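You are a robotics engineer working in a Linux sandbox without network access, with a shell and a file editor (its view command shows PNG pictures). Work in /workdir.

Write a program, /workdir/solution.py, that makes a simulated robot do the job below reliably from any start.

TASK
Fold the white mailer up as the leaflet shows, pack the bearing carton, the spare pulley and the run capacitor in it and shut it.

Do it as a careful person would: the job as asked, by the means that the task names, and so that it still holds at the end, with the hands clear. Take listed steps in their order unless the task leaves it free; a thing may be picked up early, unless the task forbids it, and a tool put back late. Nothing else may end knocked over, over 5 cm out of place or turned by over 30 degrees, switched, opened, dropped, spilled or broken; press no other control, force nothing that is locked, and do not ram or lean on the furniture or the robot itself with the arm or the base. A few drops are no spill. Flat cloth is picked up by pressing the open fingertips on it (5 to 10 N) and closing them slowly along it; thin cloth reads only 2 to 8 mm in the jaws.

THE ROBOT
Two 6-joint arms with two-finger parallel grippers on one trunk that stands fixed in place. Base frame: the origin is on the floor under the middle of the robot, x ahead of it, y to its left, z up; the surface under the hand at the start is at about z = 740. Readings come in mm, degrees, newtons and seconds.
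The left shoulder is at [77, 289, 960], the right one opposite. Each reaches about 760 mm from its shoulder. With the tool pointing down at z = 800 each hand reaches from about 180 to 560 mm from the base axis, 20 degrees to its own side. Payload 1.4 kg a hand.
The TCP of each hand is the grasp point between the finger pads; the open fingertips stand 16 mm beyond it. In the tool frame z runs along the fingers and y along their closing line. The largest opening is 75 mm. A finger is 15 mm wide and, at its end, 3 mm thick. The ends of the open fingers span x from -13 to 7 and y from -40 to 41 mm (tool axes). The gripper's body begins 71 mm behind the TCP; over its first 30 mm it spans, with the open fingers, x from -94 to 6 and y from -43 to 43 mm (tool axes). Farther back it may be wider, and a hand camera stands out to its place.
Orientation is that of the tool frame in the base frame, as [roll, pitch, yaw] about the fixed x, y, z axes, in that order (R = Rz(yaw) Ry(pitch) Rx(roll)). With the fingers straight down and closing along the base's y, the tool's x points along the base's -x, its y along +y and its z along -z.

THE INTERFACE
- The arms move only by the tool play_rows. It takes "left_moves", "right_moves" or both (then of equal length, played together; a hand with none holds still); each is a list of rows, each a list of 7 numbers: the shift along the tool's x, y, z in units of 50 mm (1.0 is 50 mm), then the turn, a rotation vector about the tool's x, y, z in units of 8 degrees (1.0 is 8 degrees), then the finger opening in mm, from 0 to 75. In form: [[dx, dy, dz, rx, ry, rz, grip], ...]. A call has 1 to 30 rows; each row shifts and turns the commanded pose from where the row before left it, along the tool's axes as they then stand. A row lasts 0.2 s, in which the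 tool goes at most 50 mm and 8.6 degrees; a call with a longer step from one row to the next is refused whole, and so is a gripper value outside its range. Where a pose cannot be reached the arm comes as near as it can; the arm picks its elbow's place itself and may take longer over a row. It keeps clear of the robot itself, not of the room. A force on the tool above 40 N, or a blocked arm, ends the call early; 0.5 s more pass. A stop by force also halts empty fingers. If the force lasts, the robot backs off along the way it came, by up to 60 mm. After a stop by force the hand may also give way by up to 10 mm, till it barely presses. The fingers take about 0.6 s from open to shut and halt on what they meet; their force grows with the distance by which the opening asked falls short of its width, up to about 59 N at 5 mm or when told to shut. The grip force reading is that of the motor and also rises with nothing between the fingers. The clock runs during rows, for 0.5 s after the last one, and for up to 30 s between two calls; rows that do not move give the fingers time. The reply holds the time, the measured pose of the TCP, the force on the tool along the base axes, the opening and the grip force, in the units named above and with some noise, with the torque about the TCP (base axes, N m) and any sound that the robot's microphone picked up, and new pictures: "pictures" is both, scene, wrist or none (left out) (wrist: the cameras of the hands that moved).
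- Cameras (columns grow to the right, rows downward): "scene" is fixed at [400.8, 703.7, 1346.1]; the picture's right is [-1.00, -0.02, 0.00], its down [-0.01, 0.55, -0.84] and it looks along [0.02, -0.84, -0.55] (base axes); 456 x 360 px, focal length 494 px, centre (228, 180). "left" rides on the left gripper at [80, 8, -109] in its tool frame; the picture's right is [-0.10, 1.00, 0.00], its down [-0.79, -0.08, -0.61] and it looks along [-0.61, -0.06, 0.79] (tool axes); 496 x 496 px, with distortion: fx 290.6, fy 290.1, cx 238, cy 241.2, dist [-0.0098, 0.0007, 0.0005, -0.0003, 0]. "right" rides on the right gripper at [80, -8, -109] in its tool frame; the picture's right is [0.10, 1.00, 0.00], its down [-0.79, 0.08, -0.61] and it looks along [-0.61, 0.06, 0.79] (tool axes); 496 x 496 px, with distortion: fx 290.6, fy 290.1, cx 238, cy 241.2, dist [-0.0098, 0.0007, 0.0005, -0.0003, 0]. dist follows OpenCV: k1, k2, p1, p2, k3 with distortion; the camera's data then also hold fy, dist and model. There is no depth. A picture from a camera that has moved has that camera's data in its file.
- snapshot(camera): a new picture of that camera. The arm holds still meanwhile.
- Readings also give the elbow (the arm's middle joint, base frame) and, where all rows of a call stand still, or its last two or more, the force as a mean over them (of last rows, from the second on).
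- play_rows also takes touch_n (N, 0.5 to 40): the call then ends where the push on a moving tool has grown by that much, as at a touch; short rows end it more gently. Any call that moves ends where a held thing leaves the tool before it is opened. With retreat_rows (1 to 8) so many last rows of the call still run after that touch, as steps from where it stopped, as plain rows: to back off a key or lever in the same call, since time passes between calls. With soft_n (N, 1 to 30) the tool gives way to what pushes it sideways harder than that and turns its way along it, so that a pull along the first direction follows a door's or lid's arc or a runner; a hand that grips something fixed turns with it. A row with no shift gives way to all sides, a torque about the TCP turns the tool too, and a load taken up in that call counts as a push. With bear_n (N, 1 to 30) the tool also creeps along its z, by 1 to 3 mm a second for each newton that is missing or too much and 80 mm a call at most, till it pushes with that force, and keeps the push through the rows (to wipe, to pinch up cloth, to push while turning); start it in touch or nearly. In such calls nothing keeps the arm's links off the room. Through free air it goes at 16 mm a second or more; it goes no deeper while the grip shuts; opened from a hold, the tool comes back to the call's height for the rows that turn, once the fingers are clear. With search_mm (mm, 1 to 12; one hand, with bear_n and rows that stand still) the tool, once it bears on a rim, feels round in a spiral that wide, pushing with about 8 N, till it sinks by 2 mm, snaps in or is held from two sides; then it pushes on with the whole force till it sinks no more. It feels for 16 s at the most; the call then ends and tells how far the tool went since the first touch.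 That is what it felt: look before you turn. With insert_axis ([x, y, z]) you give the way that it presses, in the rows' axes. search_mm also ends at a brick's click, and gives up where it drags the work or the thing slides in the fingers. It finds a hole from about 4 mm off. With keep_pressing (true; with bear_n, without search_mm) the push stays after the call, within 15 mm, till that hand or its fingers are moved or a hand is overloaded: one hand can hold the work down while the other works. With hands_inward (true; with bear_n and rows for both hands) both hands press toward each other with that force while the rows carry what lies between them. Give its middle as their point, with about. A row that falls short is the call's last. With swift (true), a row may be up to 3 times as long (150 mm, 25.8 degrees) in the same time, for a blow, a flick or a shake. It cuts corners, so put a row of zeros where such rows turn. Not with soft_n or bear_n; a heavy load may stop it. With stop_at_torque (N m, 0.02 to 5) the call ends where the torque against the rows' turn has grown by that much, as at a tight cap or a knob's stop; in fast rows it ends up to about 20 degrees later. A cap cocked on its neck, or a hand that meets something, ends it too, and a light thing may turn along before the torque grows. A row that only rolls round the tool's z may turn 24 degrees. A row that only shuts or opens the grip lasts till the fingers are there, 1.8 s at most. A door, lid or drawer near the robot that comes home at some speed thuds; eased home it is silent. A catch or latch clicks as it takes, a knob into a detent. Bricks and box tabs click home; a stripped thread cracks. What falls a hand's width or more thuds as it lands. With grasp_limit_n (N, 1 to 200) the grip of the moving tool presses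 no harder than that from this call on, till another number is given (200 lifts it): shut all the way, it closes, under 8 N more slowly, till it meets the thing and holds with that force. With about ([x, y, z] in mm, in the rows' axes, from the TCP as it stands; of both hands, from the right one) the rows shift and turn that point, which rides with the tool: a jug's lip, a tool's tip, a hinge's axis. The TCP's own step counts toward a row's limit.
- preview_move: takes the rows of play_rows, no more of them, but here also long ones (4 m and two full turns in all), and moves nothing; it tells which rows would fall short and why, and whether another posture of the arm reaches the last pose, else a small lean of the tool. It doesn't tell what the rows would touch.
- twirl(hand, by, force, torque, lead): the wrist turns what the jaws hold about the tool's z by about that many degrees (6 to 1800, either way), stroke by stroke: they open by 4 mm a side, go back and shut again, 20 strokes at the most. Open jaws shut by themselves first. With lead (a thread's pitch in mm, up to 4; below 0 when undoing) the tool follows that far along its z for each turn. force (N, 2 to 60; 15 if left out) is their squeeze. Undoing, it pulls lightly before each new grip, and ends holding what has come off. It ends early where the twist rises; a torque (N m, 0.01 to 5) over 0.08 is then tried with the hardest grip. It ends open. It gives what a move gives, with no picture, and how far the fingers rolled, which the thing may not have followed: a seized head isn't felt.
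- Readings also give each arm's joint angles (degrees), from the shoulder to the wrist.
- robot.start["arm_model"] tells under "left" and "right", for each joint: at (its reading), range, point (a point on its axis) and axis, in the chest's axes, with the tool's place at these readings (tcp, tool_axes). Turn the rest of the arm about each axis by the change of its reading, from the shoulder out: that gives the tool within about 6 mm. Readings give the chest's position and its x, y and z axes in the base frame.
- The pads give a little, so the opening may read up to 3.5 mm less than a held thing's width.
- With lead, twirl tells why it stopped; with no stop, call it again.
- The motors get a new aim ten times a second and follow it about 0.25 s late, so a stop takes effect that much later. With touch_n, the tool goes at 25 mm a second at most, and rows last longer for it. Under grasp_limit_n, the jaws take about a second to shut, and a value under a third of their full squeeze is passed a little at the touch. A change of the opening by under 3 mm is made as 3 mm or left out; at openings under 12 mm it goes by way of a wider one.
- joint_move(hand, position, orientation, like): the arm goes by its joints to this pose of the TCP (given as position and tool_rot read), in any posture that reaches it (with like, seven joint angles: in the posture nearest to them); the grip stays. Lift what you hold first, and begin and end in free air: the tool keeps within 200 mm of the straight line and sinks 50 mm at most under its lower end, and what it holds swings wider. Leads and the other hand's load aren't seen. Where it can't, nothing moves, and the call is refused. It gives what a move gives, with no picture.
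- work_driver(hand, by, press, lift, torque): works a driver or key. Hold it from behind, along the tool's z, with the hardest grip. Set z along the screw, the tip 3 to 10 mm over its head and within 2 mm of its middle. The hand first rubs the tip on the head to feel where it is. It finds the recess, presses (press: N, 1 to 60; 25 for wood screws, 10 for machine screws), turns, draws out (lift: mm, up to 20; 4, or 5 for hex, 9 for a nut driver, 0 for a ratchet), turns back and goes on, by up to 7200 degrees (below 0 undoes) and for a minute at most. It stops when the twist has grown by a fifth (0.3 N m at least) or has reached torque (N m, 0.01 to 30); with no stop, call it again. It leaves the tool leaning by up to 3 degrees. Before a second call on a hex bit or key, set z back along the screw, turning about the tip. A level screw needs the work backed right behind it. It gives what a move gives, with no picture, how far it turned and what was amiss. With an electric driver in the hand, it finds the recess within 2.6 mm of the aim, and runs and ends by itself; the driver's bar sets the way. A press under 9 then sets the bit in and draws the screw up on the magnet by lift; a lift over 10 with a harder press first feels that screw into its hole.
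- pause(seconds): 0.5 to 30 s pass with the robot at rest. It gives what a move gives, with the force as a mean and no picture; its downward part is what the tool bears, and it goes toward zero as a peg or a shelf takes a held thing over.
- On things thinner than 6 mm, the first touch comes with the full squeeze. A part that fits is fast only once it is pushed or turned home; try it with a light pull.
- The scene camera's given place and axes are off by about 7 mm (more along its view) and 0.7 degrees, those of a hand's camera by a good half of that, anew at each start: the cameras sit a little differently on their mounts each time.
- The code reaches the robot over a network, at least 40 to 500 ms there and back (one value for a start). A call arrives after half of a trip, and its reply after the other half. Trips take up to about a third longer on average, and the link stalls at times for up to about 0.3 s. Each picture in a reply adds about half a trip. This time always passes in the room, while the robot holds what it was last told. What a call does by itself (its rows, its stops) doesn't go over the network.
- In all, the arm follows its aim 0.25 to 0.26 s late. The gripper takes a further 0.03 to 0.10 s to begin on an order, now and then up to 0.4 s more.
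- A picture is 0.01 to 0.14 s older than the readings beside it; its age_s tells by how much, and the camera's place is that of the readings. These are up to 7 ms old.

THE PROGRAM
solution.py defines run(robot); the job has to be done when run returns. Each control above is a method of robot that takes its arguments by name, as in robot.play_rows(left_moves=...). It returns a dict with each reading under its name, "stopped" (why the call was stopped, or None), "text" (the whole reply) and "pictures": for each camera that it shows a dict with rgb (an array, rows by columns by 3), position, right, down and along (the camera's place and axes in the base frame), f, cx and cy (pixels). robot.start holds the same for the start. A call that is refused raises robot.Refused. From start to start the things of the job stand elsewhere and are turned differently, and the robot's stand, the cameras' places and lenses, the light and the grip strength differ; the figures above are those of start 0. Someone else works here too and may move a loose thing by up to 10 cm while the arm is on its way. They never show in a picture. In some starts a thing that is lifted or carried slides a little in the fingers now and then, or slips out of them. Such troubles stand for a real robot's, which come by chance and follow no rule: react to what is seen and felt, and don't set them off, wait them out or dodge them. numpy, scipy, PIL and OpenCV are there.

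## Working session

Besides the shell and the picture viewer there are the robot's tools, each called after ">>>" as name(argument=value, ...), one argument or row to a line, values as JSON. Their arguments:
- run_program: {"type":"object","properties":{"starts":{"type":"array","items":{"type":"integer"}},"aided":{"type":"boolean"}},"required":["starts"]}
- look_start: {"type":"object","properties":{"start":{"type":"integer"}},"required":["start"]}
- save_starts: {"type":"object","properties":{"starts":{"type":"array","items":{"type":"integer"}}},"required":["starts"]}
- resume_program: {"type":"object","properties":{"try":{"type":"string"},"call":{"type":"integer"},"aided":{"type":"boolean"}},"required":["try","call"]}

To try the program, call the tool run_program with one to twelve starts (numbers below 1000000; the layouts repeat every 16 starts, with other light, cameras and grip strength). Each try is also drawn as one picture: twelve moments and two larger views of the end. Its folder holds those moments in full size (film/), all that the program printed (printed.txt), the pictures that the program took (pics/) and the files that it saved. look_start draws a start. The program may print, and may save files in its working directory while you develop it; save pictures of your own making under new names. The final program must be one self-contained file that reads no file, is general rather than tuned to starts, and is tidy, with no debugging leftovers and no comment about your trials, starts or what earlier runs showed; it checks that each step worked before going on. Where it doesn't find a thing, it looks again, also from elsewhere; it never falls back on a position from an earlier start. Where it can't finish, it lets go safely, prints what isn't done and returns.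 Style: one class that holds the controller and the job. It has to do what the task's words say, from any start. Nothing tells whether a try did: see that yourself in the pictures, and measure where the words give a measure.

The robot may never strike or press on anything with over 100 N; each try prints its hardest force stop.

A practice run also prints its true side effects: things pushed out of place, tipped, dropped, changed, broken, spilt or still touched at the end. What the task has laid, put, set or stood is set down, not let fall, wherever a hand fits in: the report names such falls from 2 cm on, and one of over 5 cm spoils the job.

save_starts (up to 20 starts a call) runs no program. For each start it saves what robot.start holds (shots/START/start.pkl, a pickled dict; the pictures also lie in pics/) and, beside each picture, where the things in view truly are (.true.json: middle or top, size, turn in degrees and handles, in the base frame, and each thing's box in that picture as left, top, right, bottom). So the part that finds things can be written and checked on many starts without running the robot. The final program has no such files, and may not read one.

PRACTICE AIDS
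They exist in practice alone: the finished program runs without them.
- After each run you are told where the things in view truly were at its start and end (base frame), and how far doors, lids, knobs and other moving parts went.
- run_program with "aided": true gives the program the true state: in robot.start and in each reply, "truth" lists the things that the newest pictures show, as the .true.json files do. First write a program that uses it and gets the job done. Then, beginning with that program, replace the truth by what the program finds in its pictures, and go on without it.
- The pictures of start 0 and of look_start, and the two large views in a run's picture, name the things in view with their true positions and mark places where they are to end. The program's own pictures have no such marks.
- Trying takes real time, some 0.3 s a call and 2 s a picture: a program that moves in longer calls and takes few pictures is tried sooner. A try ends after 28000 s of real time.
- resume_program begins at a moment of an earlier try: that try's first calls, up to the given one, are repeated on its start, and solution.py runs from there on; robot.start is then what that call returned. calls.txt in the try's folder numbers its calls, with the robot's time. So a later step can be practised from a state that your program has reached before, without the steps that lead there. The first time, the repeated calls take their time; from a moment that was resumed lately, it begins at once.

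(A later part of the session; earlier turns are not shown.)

```bash
cd /workdir; grep -n "TROUBLE\|STUCK\|SEARCH\|DRAG" runs/072_start76/out.txt | cut -c1-220; tail -30 runs/072_start76/out.txt | cut -c1-220; wc -l p/*.py
```

```text
49:  DRAG 149 spare pulley [442. 300.] [457. 450.]
88:  DRAG 247 bearing carton [370. 414.] [400. 519.]
96:  DRAG 271 run capacitor [281. 443.] [251. 443.]
146:TROUBLE 454 pack the parts the left hand has no room 
151:TROUBLE 462 pack the parts the left hand has no room 
156:TROUBLE 470 pack the parts the left hand has no room 
161:TROUBLE 478 pack the parts the left hand has no room 
166:TROUBLE 486 pack the parts the left hand has no room 
171:TROUBLE 494 pack the parts the left hand has no room 
176:TROUBLE 502 pack the parts the left hand has no room 
181:TROUBLE 511 pack the parts the left hand has no room 
186:TROUBLE 519 pack the parts the left hand has no room 
191:TROUBLE 527 pack the parts the left hand has no room 
196:TROUBLE 535 pack the parts the left hand has no room 
201:TROUBLE 542 pack the parts the left hand has no room 
206:TROUBLE 551 pack the parts the left hand has no room 
211:TROUBLE 559 pack the parts the left hand has no room 
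216:TROUBLE 567 pack the parts the left hand has no room 
221:TROUBLE 577 pack the parts the left hand has no room 
224:  SEARCH 583 ['spa'] 2 
225:  DRAG 583 run capacitor [256. 444.] [286. 444.]
233:STUCK could not pack the parts: the left hand has no room
# 551 l 3 [396 137 -84] front=90 back=89   
TROUBLE 551 pack the parts the left hand has no room 
# 554 l 2 [396 137 -83] front=90 back=89  run:12/89 
== 554 pack the parts (2067s)
  plan l carrying q14 gap2 (0, -1) [8. 8.]
# 559 l 3 [396 137 -84] front=90 back=89  spa? 
TROUBLE 559 pack the parts the left hand has no room 
# 562 l 2 [396 136 -84] front=90 back=89  run:13/89 
== 562 pack the parts (2133s)
  plan l carrying q14 gap2 (180, -1) [7. 9.]
# 567 l 3 [396 137 -84] front=90 back=89   
TROUBLE 567 pack the parts the left hand has no room 
# 570 l 2 [396 137 -84] front=90 back=89  run:13/80 
== 570 pack the parts (2190s)
  plan l carrying q4 gap2 (0, -1) [25. -0.]
# 577 l 3 [396 137 -84] front=90 back=89  spa? 
TROUBLE 577 pack the parts the left hand has no room 
# 580 l 2 [396 137 -84] front=90 back=89  spa? run:11/-82 
== 580 pack the parts (2232s)
  SEARCH 583 ['spa'] 2 
  DRAG 583 run capacitor [256. 444.] [286. 444.]
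  plan l dragging q7 gap25 1 [-50.  15.  22.]
# 588 l 3 [396 137 -84] front=90 back=89   
# 597 l 3 [396 137 -84] front=90 back=89   
== 597 pack the parts (2272s)
  plan l carrying q6 gap2 (0, -1) [ 5. 10.]
# 602 l 3 [396 137 -84] front=90 back=89   
# 613 l 2 [396 137 -84] front=90 back=89   g[48]
STUCK could not pack the parts: the left hand has no room
END 615 2315s, in calls 1213s
   343 p/base.py
   290 p/ctl.py
   130 p/dev.py
   834 p/job.py
   202 p/look.py
   114 p/off.py
   492 p/sight.py
    30 p/x1.py
     4 p/x2.py
     8 p/x3.py
    28 p/x4.py
     5 p/xall.py
    10 p/xf.py
  2490 total
```

```bash
cd /workdir; for d in runs/072_start*; do echo "--- $d"; grep -n "TROUBLE\|STUCK\|INSIDE\|DONE" $d/out.txt | cut -c1-160; done
```

```text
--- runs/072_start64
154:TROUBLE 514 pack the parts the bearing carton was not caught 
171:  INSIDE 570 {'bea': [-34, -16], 'spa': [18, 24], 'run': [32, -25]} true {'bea': [-37, -11, 10], 'spa': [17, 26, 10], 'run': [34, -19, 12]}
204:DONE
--- runs/072_start65
42:TROUBLE 128 raise the front wall the right hand has no room 
174:  INSIDE 546 {'bea': [-32, -19], 'spa': [17, 26]} true {'bea': [-33, -16, 10], 'spa': [18, 27, 10], 'run': [37, -25, 11]}
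179:  INSIDE 552 {'bea': [-32, -19], 'spa': [16, 25], 'run': [35, -27]} true {'bea': [-33, -16, 10], 'spa': [18, 27, 10], 'run': [37, -25, 12]}
203:DONE
--- runs/072_start66
121:TROUBLE 360 make the first side wall forced 
154:TROUBLE 480 pack the parts the right hand has no room 
178:  INSIDE 564 {'bea': [-32, -17], 'spa': [16, 25], 'run': [27, -29]} true {'bea': [-32, -17, 10], 'spa': [19, 23, 10], 'run': [39, -24, 12]}
206:DONE
--- runs/072_start67
148:  INSIDE 463 {'bea': [-42, -15], 'spa': [14, 31], 'run': [33, -27]} true {'bea': [-40, -14, 10], 'spa': [18, 30, 10], 'run': [33, -31, 12]}
171:DONE
--- runs/072_start68
106:TROUBLE 303 make the first side wall the right hand has no room 
166:  INSIDE 526 {'bea': [-33, -22], 'spa': [19, 19], 'run': [34, -30]} true {'bea': [-34, -21, 10], 'spa': [18, 22, 10], 'run': [32, -31, 12]}
192:DONE
--- runs/072_start69
132:  INSIDE 437 {'bea': [-35, -18], 'spa': [12, 30], 'run': [29, -16]} true {'bea': [-35, -16, 10], 'spa': [14, 30, 10], 'run': [31, -19, 11]}
157:DONE
--- runs/072_start72
60:TROUBLE 176 tilt the back wall up the right hand has no room 
137:  INSIDE 449 {'bea': [-35, -15], 'spa': [18, 27], 'run': [34, -27]} true {'bea': [-36, -12, 10], 'spa': [17, 28, 10], 'run': [36, -28, 12]}
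163:DONE
--- runs/072_start74
151:  INSIDE 503 {'bea': [-33, -16], 'spa': [15, 25], 'run': [28, -23]} true {'bea': [-35, -14, 10], 'spa': [16, 25, 10], 'run': [32, -20, 12]}
175:DONE
--- runs/072_start75
153:TROUBLE 474 pack the parts the run capacitor was not caught 
175:  INSIDE 556 {'bea': [-32, -21], 'spa': [16, 24], 'run': [30, -27]} true {'bea': [-34, -20, 10], 'spa': [16, 25, 10], 'run': [31, -27, 12]}
199:DONE
--- runs/072_start76
146:TROUBLE 454 pack the parts the left hand has no room 
151:TROUBLE 462 pack the parts the left hand has no room 
156:TROUBLE 470 pack the parts the left hand has no room 
161:TROUBLE 478 pack the parts the left hand has no room 
166:TROUBLE 486 pack the parts the left hand has no room 
171:TROUBLE 494 pack the parts the left hand has no room 
176:TROUBLE 502 pack the parts the left hand has no room 
181:TROUBLE 511 pack the parts the left hand has no room 
186:TROUBLE 519 pack the parts the left hand has no room 
191:TROUBLE 527 pack the parts the left hand has no room 
196:TROUBLE 535 pack the parts the left hand has no room 
201:TROUBLE 542 pack the parts the left hand has no room 
206:TROUBLE 551 pack the parts the left hand has no room 
211:TROUBLE 559 pack the parts the left hand has no room 
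216:TROUBLE 567 pack the parts the left hand has no room 
221:TROUBLE 577 pack the parts the left hand has no room 
233:STUCK could not pack the parts: the left hand has no room
--- runs/072_start78
17:TROUBLE 73 raise the front wall the front wall was not caught 
139:TROUBLE 450 pack the parts the spare pulley was not caught 
158:  INSIDE 531 {'bea': [-33, -18], 'spa': [14, 30], 'run': [27, -17]} true {'bea': [-32, -14, 10], 'spa': [16, 32, 10], 'run': [29, -20, 12]}
189:DONE
--- runs/072_start79
133:TROUBLE 423 make the second side wall the left arm is stopped on its way 
156:  INSIDE 506 {'bea': [-33, -17], 'spa': [20, 28], 'run': [33, -22]} true {'bea': [-33, -15, 10], 'spa': [19, 29, 10], 'run': [32, -26, 11]}
182:DONE
```

```bash
cd /workdir; sed -n 1,420p p/job.py
```

```text
    # ------------------------------------------------------------ folding a flap that lies on the table

    def pinch_key(self, flap, flips, spot, pitch, r, z, roll, grip, press=0.0, share=0.0):
        """The jaws astride a crease: the inner fingertip r beyond it and z over the table, rolled inward.

        That finger presses the parent panel down; the outer one bears a share of the force.
        """
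        panel = PANELS[flap]
        R, t = frame(self.shape, 'floor')
        (flip, side), out = flips, R @ panel.out
        crease = R @ (panel.hinge + side * spot * np.abs(cross(panel.out, UP))) + t - UP * CARD / 2
        tool = turn(cross(out, UP) * roll) @ axes(-UP, flip * out) @ turn(EY * pitch)
        tip = np.array([-3 - 7 * np.clip(pitch / 5, -1, 1), -flip * (grip / 2 + 3 * np.clip(roll / 10, 0, 1)), 16])
        key = key_at(crease + out * r + UP * z, tool, grip, -UP * press, tip)
        return key._replace(at=tip * (1, 1 - 2 * share, 1))

    def pinching(self, hand, flap):
        def make(flip, spot, pitch, top):
            return [self.pinch_key(flap, flip, spot, pitch, *pose) for pose in (
                (-20, 75, 2, OPEN), (-10, 3, -2, OPEN, 20), (-15, 3, 48, 55, 20), (-55, 3, 2, OPEN, 20), (-55, 3, top, 12, 20))]

        spots = (28, 35, 60) if flap == 'front' else (78, 85, 92)
        flips = [(flip, side) for flip in (1, -1) for side in (1, -1)[:1 + (flap == 'front')]]
        return Move(hand, make, [spots, (-25, 0, 25), (36, 48, 48)], ('table', *PANELS), flips)

    def prise(self, hand, key, length, angle):
        """Pinch a low flap's edge against the anchored finger and roll the hand, which bends it up."""
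        edge, height = length * cos(angle) + 1.5 * sin(angle), length * sin(angle)
        anchor, start, top = OPEN - edge - 4.5, np.interp(angle, (5, 15), (-2.3, 2)), 20 if angle < 3 else 48
        self.move(hand, [key(-anchor, height + 25, start, OPEN), key(-anchor, 4, start, OPEN),
                         key(-anchor, 3, start, OPEN, 20, 0.125 * (angle < 7))], hold=1)
        gap = self.squeeze(hand, 14)
        if gap > edge - 8:
            anchor, rise = max(gap - edge, 0), height - gap * sin(start)
            gaps = np.arange(5, gap + 0.1, 0.5)

            def rolled(a):
                reach = np.hypot(gaps * cos(a) - rise * sin(a) - anchor, gaps * sin(a) + rise * cos(a))
                return key(-anchor, 3, a, gaps[np.abs(reach - length).argmin()], 20)

            self.move(hand, [rolled(a) for a in (*np.linspace(start, top, 7)[1:], top, *np.linspace(top, min(top, 25), 4))])
            start = 20
        self.let_go(hand, [key(-anchor, 3, start, OPEN, 20), key(-anchor, 6, start / 2, OPEN), key(-20, 75, 2, OPEN)])

    def close_over(self, hand, key, length, angle, top):
        """With one finger anchored, draw a raised flap up and over with the other, while the hand rolls up to an angle.

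        The flap's edge sticks on the pad until it meets it steeply, so at first the hand rolls along with it.
        """
        anchor = min(OPEN - length * cos(angle) - 1.5 * sin(angle) - 4, length + 3)
        goal = min(163, 90 + top + asin((anchor * cos(top) - 3) / length) if anchor > 25 else 128)
        self.move(hand, [key(-anchor, length * sin(angle) + 20, 2, OPEN), key(-anchor, 4, 2, OPEN),
                         key(-anchor, 3, 2, OPEN, 20)], hold=1)
        rolls, keys = np.linspace(2, top, 9), []
        bends = np.minimum(asin(sin(angle) + anchor / length * sin(rolls)), max(angle, 65))
        for roll, b in (*zip(rolls, bends), *((top, b) for b in np.linspace(bends[-1], goal - top, 7)[1:])):
            beyond = length * cos(b) + 1.5 * sin(b) if b < 90 else (1.5 + anchor * sin(roll) * cos(b)) / sin(b)
            keys.append(key(-anchor, 3, roll, min(OPEN, anchor * cos(roll) + beyond + 1.5 * sin(roll)), 20))
        self.move(hand, keys, hold=2, grasp_limit_n=20)
        self.let_go(hand, [key(-anchor, 3, top - 10, max(45, keys[-1].grip), 20), key(-anchor, 3, 10, OPEN, 20),
                           key(-anchor, 6, 2, OPEN), key(-anchor, 75, 2, OPEN), key(-20, 75, 2, OPEN)])

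    def fold_lying(self, flap):
        """Bend a flap whose parent lies on the table farther up."""
        if flap != 'front':
            self.settle(EARS)
        elif self.easiest(lambda hand: self.pinching(hand, flap))[1] < 3:
            self.settle(FRONT)
        panel, move = PANELS[flap], self.easier(lambda hand: self.pinching(hand, flap))
        length = ((panel.outline - panel.hinge[:2]) @ panel.out[:2]).max()
        *stance, top = self.approach(move, flap)
        key, angle = partial(self.pinch_key, flap, *stance), max(self.shape[flap], 0)
        self.expect({flap: angle + 12 if angle < 27 else min(angle + 25, 82)}, 15)
        if angle < 27:
            self.prise(move.hand, key, length, angle)
        else:
            self.close_over(move.hand, key, length, angle, top)
        self.observe(move.hand, flap)

    # ------------------------------------------------------------ holding the card by its faces

    def grip_key(self, panel, point, come, flip, grip, change={}, force=ZERO):
        """The fingertips on both faces of a panel; `come` is the side that they come from, as an angle in the blank."""
        R, t = frame(self.shaped(change), panel)
        return key_at(R @ (*point, 0) + t, axes(-R @ (cos(come), sin(come), 0), flip * R[:, 2]), grip, force, TIP, change)

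    def take(self, move, *needed, thickness=CARD):
        """Shut the jaws on a panel at a move's second waypoint; returns the waypoints from that one on."""
        first, *keys = move.make(*self.approach(move, *needed))
        self.expect({}, 0)
        self.move(move.hand, [keys[0]._replace(grip=first.grip, force=ZERO)], hold=1)
        if not max(0.8, thickness - 4) < self.squeeze(move.hand, 200) < thickness + 3:
            raise Stuck(f'the {move.hand} hand did not catch the card')
        return keys

    def hold(self, move):
        """Take a panel, and keep it as a move's last waypoint has it while the other hand works."""
        keys = self.take(self.make_way(move))
        self.move(move.hand, keys[1:], hold=1)
        self.expect(keys[-1].change, 4)

    def leave(self, hand, opening=40):
        """Let a panel go and draw the hand back."""
        key = self.key[hand]._replace(grip=opening, force=ZERO)
        self.let_go(hand, [self.key[hand]._replace(force=ZERO), key, key, backed(key, 55)], step=15)
        self.expect({}, 0)

    def overbending(self, hand):
        def make(flip, spot, slant, depth, ahead):
            keys = [self.grip_key('front', (spot, depth - 121.6), slant - 90, flip, 3, {'front': a}, -UP * push)
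                    for a, push in np.linspace((self.shape['front'] + ahead, 1), (160, 3), 8)]
            aside = keys[0].R[:, 1] * flip * max(0, 63 * sin(ahead) - 27)
            astride = keys[0]._replace(p=keys[0].p - aside, grip=OPEN, force=ZERO, change={})
            return [backed(astride, 50), astride, *keys]

        return Move(hand, make, [(-60, 0, 60), (-50, 0, 50), (20, 30, 32), (0, 5, 42)], ('front',))

    def raise_front(self):
        """Prise the front wall up; once the fingers fit round it, overbend it so that it springs back upright."""
        _, room, move = self.easiest(self.overbending) if self.shape['front'] > 19 else (0, 0, None)
        if room < 2:
            if self.shape['front'] < 60:
                return self.fold_lying('front')
            self.settle(EARS)
            move = self.easiest(self.overbending)[2]
        move = self.make_way(move)
        hand, (_, astride, *keys) = move.hand, move.make(*self.approach(move, 'front'))
        self.expect({'front': 75, 'left front ear': -5, 'right front ear': -5, **self.place()}, 15)
        self.move(hand, [astride], hold=1)
        self.move(hand, keys[:1], grasp_limit_n=200)
        if not 0.8 < self.squeeze(hand, 200) < 9:
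            raise Stuck('the front wall was not caught')
        self.move(hand, keys[1:], hold=2)
        self.move(hand, [key for key in keys[::-1] if key.change['front'] > 78])
        self.leave(hand)
        self.observe(hand, 'front')

    def lifting(self, hand, goals):
        s, ear = SIDE[hand], f'{hand} back ear'

        def make(flip, slant, end, goal):
            start = self.shape['back'] * (1 - self.shape['tipped']), self.shape[ear], 3
            keys = [self.grip_key(ear, (s * (120 - slant / 12), 82 + slant / 6), 90 - s * (90 - slant), flip, 3,
                                  {'back': a, ear: e, 'tipped': 0}, -UP * push)
                    for a, e, push in np.linspace(start, (goal, end, 4), 7)]
            return [backed(keys[0], 55)._replace(grip=48, change={}), *keys]

        return Move(hand, make, [(-20, 0.8 * self.shape['back'] + 10, 80), (76, 86, 90), goals], (ear,))

    def tilt_back(self):
        """Turn the back wall up by one of its folded ears, so far that the lid's weight does not tip the mailer over."""
        self.settle(EARS)
        if self.shape['back'] <= 34 or self.shape['tipped']:
            self.bend_back(self.easier(self.tilting))

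    def tilting(self, hand):
        return self.lifting(hand, (70 if self.shape['back'] < 20 else 88, 95, 95))

    def bend_back(self, move):
        hand, keys = move.hand, self.take(move, *move.touch)
        self.move(hand, keys[1:], hold=2)
        self.move(hand, [key for key in keys[::-1] if key.change['back'] > 0.45 * keys[-1].change['back']], again=2)
        self.expect({**keys[-1].change, 'back': 40}, 12)
        self.leave(hand)
        self.expect({'back': 36, **self.place()}, 14)
        self.observe(hand, 'back', *move.touch)

    def raise_back(self, hand):
        """Turn the tilted back wall upright by its ear, and keep holding it."""
        keys = self.take(self.make_way(self.lifting(hand, (90, 90, 90))), 'back', f'{hand} back ear')
        self.move(hand, keys[1:], hold=2)
        self.expect(keys[-1].change, 6)
        self.steady(hand)

    def holding_front(self, hand):
        s = SIDE[hand]

        def make(flip, spot, slant):
            first, held = (self.grip_key('front', (s * spot, -97), s * slant - 90, flip, *rest)
                           for rest in ((48,), (3, {'front': 86}, -UP * 8)))
            return [backed(first, 55), first, held]

        return Move(hand, make, [(20, 55, 65), (-10, 25, 50)], ('front',))

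    def steady(self, hand, press=8.0, **change):
        """With the hand that holds the mailer, press it down, and tilt it or lean its back wall."""
        key, (R0, t0), (R1, t1) = self.key[hand], frame(self.shape, 'back'), frame(self.shaped(change), 'back')
        self.move(hand, [key._replace(p=R1 @ R0.T @ (key.p - t0) + t1, R=R1 @ R0.T @ key.R, force=-UP * press)], hold=1)
        self.shape.update(change)

    def sliding(self, hand, place):
        def make(flip, spot, slant):
            keys = [self.grip_key('front', (spot, -97), slant - 90, flip, 3, dict(zip(PLACE, p), front=self.shape['front'] + 2))
                    for p in np.linspace(self.spot(), place, 5)]
            return [backed(keys[0], 55)._replace(grip=48), *keys]

        return Move(hand, make, [(-60, 0, 60), (-45, 0, 45)], ('front',))

    def slide(self, place):
        """Slide the mailer to a place, or halfway, by its front wall or, where that does not stand, with a fingertip on it.

        Returns whether there was room to.
        """
        panel = 'back' if self.shape['tipped'] else 'floor' if self.shape['front'] < 60 else 'front'
        for goal in (place, (place + self.spot()) / 2):
            point = self.on(panel, (*PANELS[panel].outline.mean(0), CARD / 2), dict(zip(PLACE, goal)))
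            _, room, move = self.easiest(lambda hand: self.sliding(hand, goal) if panel == 'front' else self.dragging(hand, panel, point))
            if room > 0:
                break
        else:
            return False
        if panel == 'front':
            self.move(move.hand, self.take(self.make_way(move), 'front')[1:], step=10, hold=2)
            self.catch_up(move.hand)
            self.leave(move.hand)
        else:
            self.draw_along(self.make_way(move))
        self.expect(dict(zip(PLACE, goal)), 12)
        self.observe(move.hand)
        return True

    def way_gaps(self, stage, places, points):
        """Gaps (places by points) that the mailer leaves on its way to each place, and there the fingers beside it."""
        cells = grid(UP * (TABLE + 8), np.eye(3), 400, 5)
        card = panel_gaps(self.shaped(dict.fromkeys(PLACE, 0.0)), cells.reshape(-1, 3)).min(0).reshape(cells.shape[:2])
        busy = np.minimum(card, np.hypot(np.abs(cells[..., 0]) - stage.spot[0], cells[..., 1] - stage.spot[1]) - 25)
        gaps = []
        for t in np.linspace(1, 0.125, 8):
            x, y, yaw = (t * places + (1 - t) * self.spot()).T[..., None]
            local = (points @ (1, 1j, 0) - x - 1j * y) * np.exp(-1j * np.radians(yaw))
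            gaps.append(look_up(card if t < 1 else busy, np.stack([local.real, local.imag], -1) / 5 + 80, 999) + 8 * (t < 1))
        return np.min(gaps, 0)

    def work_place(self, stage, immovable):
        """The best place for a stage of the work, which may be the present one, and the parts that are in the way."""
        room, here = self.room, self.spot()
        places = np.vstack([here, np.mgrid[300:450:8, -330:300:15, -168:-40:4].reshape(3, -1).T])
        if self.shape['front'] < 60 or self.shape['tipped']:
            places[:, 2] = here[2]
        misses = np.array([places, places * (1, -1, -1) - (0, 0, 180)]) - stage.place
        misses[..., [0, 2]] -= misses[..., [2, 1]] * stage.skew
        cost = np.sum((misses / stage.slack) ** 2, 2).min(0)
        cost[1:] += 2.5 + np.linalg.norm((places[1:] - here) * (1, 1, 3), axis=1) / 250

        def in_room(points):
            spots = places[:, :2] @ (1, 1j) + np.exp(1j * np.radians(places[:, 2])) * (np.array(points) @ (1, 1j))[:, None]
            spots = (spots - room.origin @ (1, 1j, 0)) / (room.R[:, 0] @ (1, 1j, 0))
            return spots.real, spots.imag

        Rs, ts = frames(self.shaped(dict.fromkeys(PLACE, 0.0)))
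        corners = np.vstack([panel.outline @ R[:, :2].T + t for R, t, panel in zip(Rs, ts, PANELS.values())])
        corners = corners[cv2.convexHull(corners[:, :2].astype('f4'), returnPoints=False).ravel()]
        x, y = in_room(corners[:, :2])
        y = y - 0.2 * (corners[:, 2:] - TABLE)
        x[:, 0] = y[:, 0] = 0
        wrist = in_room([(stage.wrist, 0)])
        beyond = [x - room.right, np.minimum(y - room.back - 2, np.maximum(x - room.board + 20, y - room.back - 150)),
                  room.front - in_room(PANELS['floor'].outline)[1], (wrist[0] + 45 - room.right) / 2, (wrist[1] + 35 - room.back) / 2]
        cost += sum(np.maximum(distance.max(0) / 4, 0) ** 2 for distance in beyond)
        parts = [part for part in PARTS if part in self.blocks]
        hit = self.way_gaps(stage, places, np.reshape([self.blocks[part][0] for part in parts], (-1, 3))) < 40
        cost += hit @ np.array([40 if part in immovable else 3 for part in parts])

        def shun(place):
            cost[np.linalg.norm((places - place) * (1, 1, 2.5), axis=1) < 20] += 15

        for _, place in self.cramped:
            shun(place)
        choices = []
        for _ in range(25):
            choices.append((places[cost.argmin()], [part for part, hits in zip(parts, hit[cost.argmin()]) if hits]))
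            if self.suits(*choices[-1]):
                return choices[-1]
            shun(choices[-1][0])
        return choices[0]

    def suits(self, place, cleared):
        """Whether the moves that have lacked room would have it at a place, once some parts are out of the way."""
        shape, blocks = self.shape, self.blocks
        self.shape, self.blocks = self.shaped(dict(zip(PLACE, place))), {name: blocks[name] for name in blocks if name not in cleared}
        moves = [move for move, _ in self.cramped if all(name in self.blocks for name in move.touch if name in PARTS)]
        roomy = all(any(self.plan(way, 45)[1] > 2 for way in (move, *move.twins)) for move in moves[-2:])
        self.shape, self.blocks = shape, blocks
        return roomy

    def settle(self, stage):
        """See to it that the mailer lies level where the hands can do a stage of the work, with no part in their way."""
        immovable = set()
        for _ in range(9):
            self.search()
            place, in_way = self.work_place(stage, immovable)
            _, room, move = self.easiest(self.tilting) if self.shape['tipped'] else (0, 0, None)
            if room > 1:
                self.bend_back(self.make_way(move))
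            elif self.clear_way(stage, place, in_way):
                immovable.clear()
            elif not immovable.issuperset(in_way):
                immovable.update(in_way)
            elif np.linalg.norm((place - self.spot()) * (1, 1, 2.5)) < 11 or not self.slide(place):
                return

    def clear_way(self, stage, place, in_way):
        """Move a part out of the mailer's way or, while the lid is still flat, a far one nearer; returns whether one was."""
        reaches = {part: reach(self.blocks[part][0]) for part in PARTS if part in self.blocks}
        for part in sorted(reaches, key=reaches.get):
            if part in in_way or (stage is EARS and self.shape['back'] < 10 and reaches[part] > 645):
                spots = [spot for spot in self.free_spots(part, stage, place) if part in in_way or reach(spot) < reaches[part] - 30]
                if any(self.drag(part, spot, 0) for spot in spots):
                    return True
        return False

    # ------------------------------------------------------------ ears, wings and side walls

    def sweeping(self, hand, flap):
        panel, wing = PANELS[flap], 'wing' in flap
        heights, leans, reach = ((178, 192, 205), (20, 55, 90), 175) if wing else ((-100, -92, -85), (-20, 10, 70), 150)

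        def make(flip, height, lean, nod):
            R, t = frame(self.shape, panel.parent)
            out, inward, up = R @ panel.out, R[:, 2], R[:, 1] * np.sign(height)
            hinge = R @ (panel.hinge + EY * height) + t
            tool = axes(inward * sin(nod) - (up * cos(lean) + out * sin(lean)) * cos(nod), flip * inward)

            def key(angle, radius, grip, push):
                force = (inward * cos(angle) - out * sin(angle)) * push
                return key_at(hinge + (out * cos(angle) + inward * sin(angle)) * radius, tool, grip, force,
                              TIP + EY * flip * grip / 2, {flap: max(self.shape[flap], angle + 10)})

            start = np.clip(self.shape[flap], -35, 70) - 42
            keys = [key(a, 40, OPEN, np.clip(a / 80, 0, 1.3)) for a in np.linspace(start, 118, 7)]
            shut, wide = key(reach, 36, 36 * sin(reach) + 6, 0)._replace(touch=(panel.parent,)), key(125, 42, OPEN, 0)
            return [backed(keys[0], 50), *keys, shut, wide, backed(wide, 60)._replace(change={flap: 95})]

        return Move(hand, make, [heights, leans, (-25, 0, 25)], (flap,))

    def fold_round(self, hand, flap):
        """While the other hand holds its parent, sweep a standing flap round with one finger and squeeze it flat."""
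        holder = OTHER[hand]
        self.hold(self.holding_lid(holder) if 'wing' in flap else self.holding_front(holder))
        self.observe(hand)
        move = self.sweeping(hand, flap)
        first, *keys, wide, last = move.make(*self.choose(move))
        self.travel(hand, first)
        self.expect({flap: 85}, 30)
        self.move(hand, keys, hold=3, grasp_limit_n=200)
        self.move(hand, [wide, last])
        self.leave(holder)
        self.watch(hand)
        self.observe(holder, flap)

    def rolling(self, hand):
        """Lifting a side flap, unless it has been rolled before and stands, then rolling it over and seating it."""
        s, (outer, top, inner, *ears) = SIDE[hand], (f'{hand} {part}' for part in SIDE_PARTS)

        def bent(wall, bend):
            return {outer: wall, top: bend / 2, inner: bend / 2, **dict.fromkeys(ears, 90)}

        def make(flip, spot, low_lean, low_pitch, pitch):
            floor, centre = frame(self.shape, 'floor')

            def key(point, lean, nod, grip, change, force=ZERO):
                tool = axes(floor @ (-s * sin(lean) * cos(nod), sin(nod), -cos(lean) * cos(nod)),
                            floor @ (flip * s * cos(lean), 0, -flip * sin(lean)))
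                return key_at(point, tool, grip, force, TIP - EY * flip * (grip / 2 + 1.5), change)

            lift = [key(floor @ (s * x, spot, z) + centre, low_lean, low_pitch, 0, {'tilt': s * 8})
                    for x, z in ((255, 25), (238, 8), (204, 8))]
            for wall, bend, push in ((25, 10, 0.5), (50, 20, 1), (85, 20, 2)):
                R, t = frame(self.shaped(bent(wall, bend)), inner)
                lift.append(key(R @ (s * 203, spot, -3) + t, low_lean, low_pitch, 0, bent(wall, bend), R[:, 2] * push))
            keys = []
            for x, z, low, bend, push in ((66, 88, 38, 35, 3), (52, 72, 34, 80, 3), (64, 62, 34, 95, 6), (52, 52, 32, 110, 4),
                                          (62, 36, 30, 140, 4), (71, 25, 25, 160, 3)):
                lean = np.degrees(np.arctan2(z - low, 95 - x))
                keys.append(key(floor @ (s * x, spot, z) + centre, lean, pitch + (low_pitch - pitch) * lean / 60,
                                np.hypot(z - low, 95 - x) - 1.5, bent(90, bend), -UP * push - floor[:, 0] * s * 2 * (lean > 0)))
            if self.shape[top] + self.shape[inner] > 35:
                keys[0] = backed(keys[0], 0, 5)
                lift = [keys[0]._replace(p=keys[0].p + floor @ (s * 95, 0, -20), change={})]
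            keys += [key(floor @ (s * x, spot, z) + centre, 0, pitch, grip, bent(90, 180), -UP * push)
                     for x, z, grip, push in ((83.5, 25, 10, 2), (72, 25, 34, 0), (60, 90, 60, 0))]
            keys += [key(floor @ (s * 72, spot, z) + centre, 55, low_pitch, 0, bent(90, 180), -UP * push)
                     for z, push in ((88, 0), (63, 13))]
            return lift + keys

        spots = (-20, 0, 20) if self.latched else (24, 34, 40)
        return Move(hand, make, [spots, (49, 53, 65), (-10, 20, 55), (0, 28, 55)], (outer, top, inner, 'table', *ears))

    def roll_side(self, hand):
        """While the other hand holds the mailer, get a finger under a side flap, and push it up and over the ears.

        The first time, the back wall leans back meanwhile, so that the flap does not jam under the edge of its ear,
        and the finger pushes near the back, in line with the holding hand, so that the mailer does not swing round.
        """
        s, holder, self.clicks = SIDE[hand], OTHER[hand], 0
        for _ in range(3):
            self.observe(hand)
            move, upright = self.rolling(hand), self.shape['back']
            first, *keys = move.make(*self.choose(move))
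            lift, roll, seat = keys[:-11], keys[-11:-5], keys[-5:]
            self.travel(hand, first)
            self.expect({f'{hand} outer': 45, f'{hand} top': 35, f'{hand} inner': 40}, 28)
            self.steady(holder, 3 if lift else 8, tilt=s * 8 * bool(lift), back=upright - 6 * (not self.latched))
            if lift:
                self.move(hand, lift[:2], again=1)
                self.steady(holder, tilt=0.0)
                self.move(hand, lift[2:], step=5, grasp_limit_n=200)
            for i, key in enumerate(roll):
                self.move(hand, [key], hold=1, grasp_limit_n=200)
                if i == 1 and not self.latched:
                    self.steady(holder, back=upright)
            self.seat_tabs(hand, *seat)
            if self.clicks:
                self.latched.append(hand)
                self.shape.update(keys[-1].change, front=88, back=89)
                self.doubt.update(dict.fromkeys(keys[-1].change, 2))
                return
            self.move(hand, [backed(self.key[hand], 50)], step=15)
            self.expect(self.place(), 14)
```

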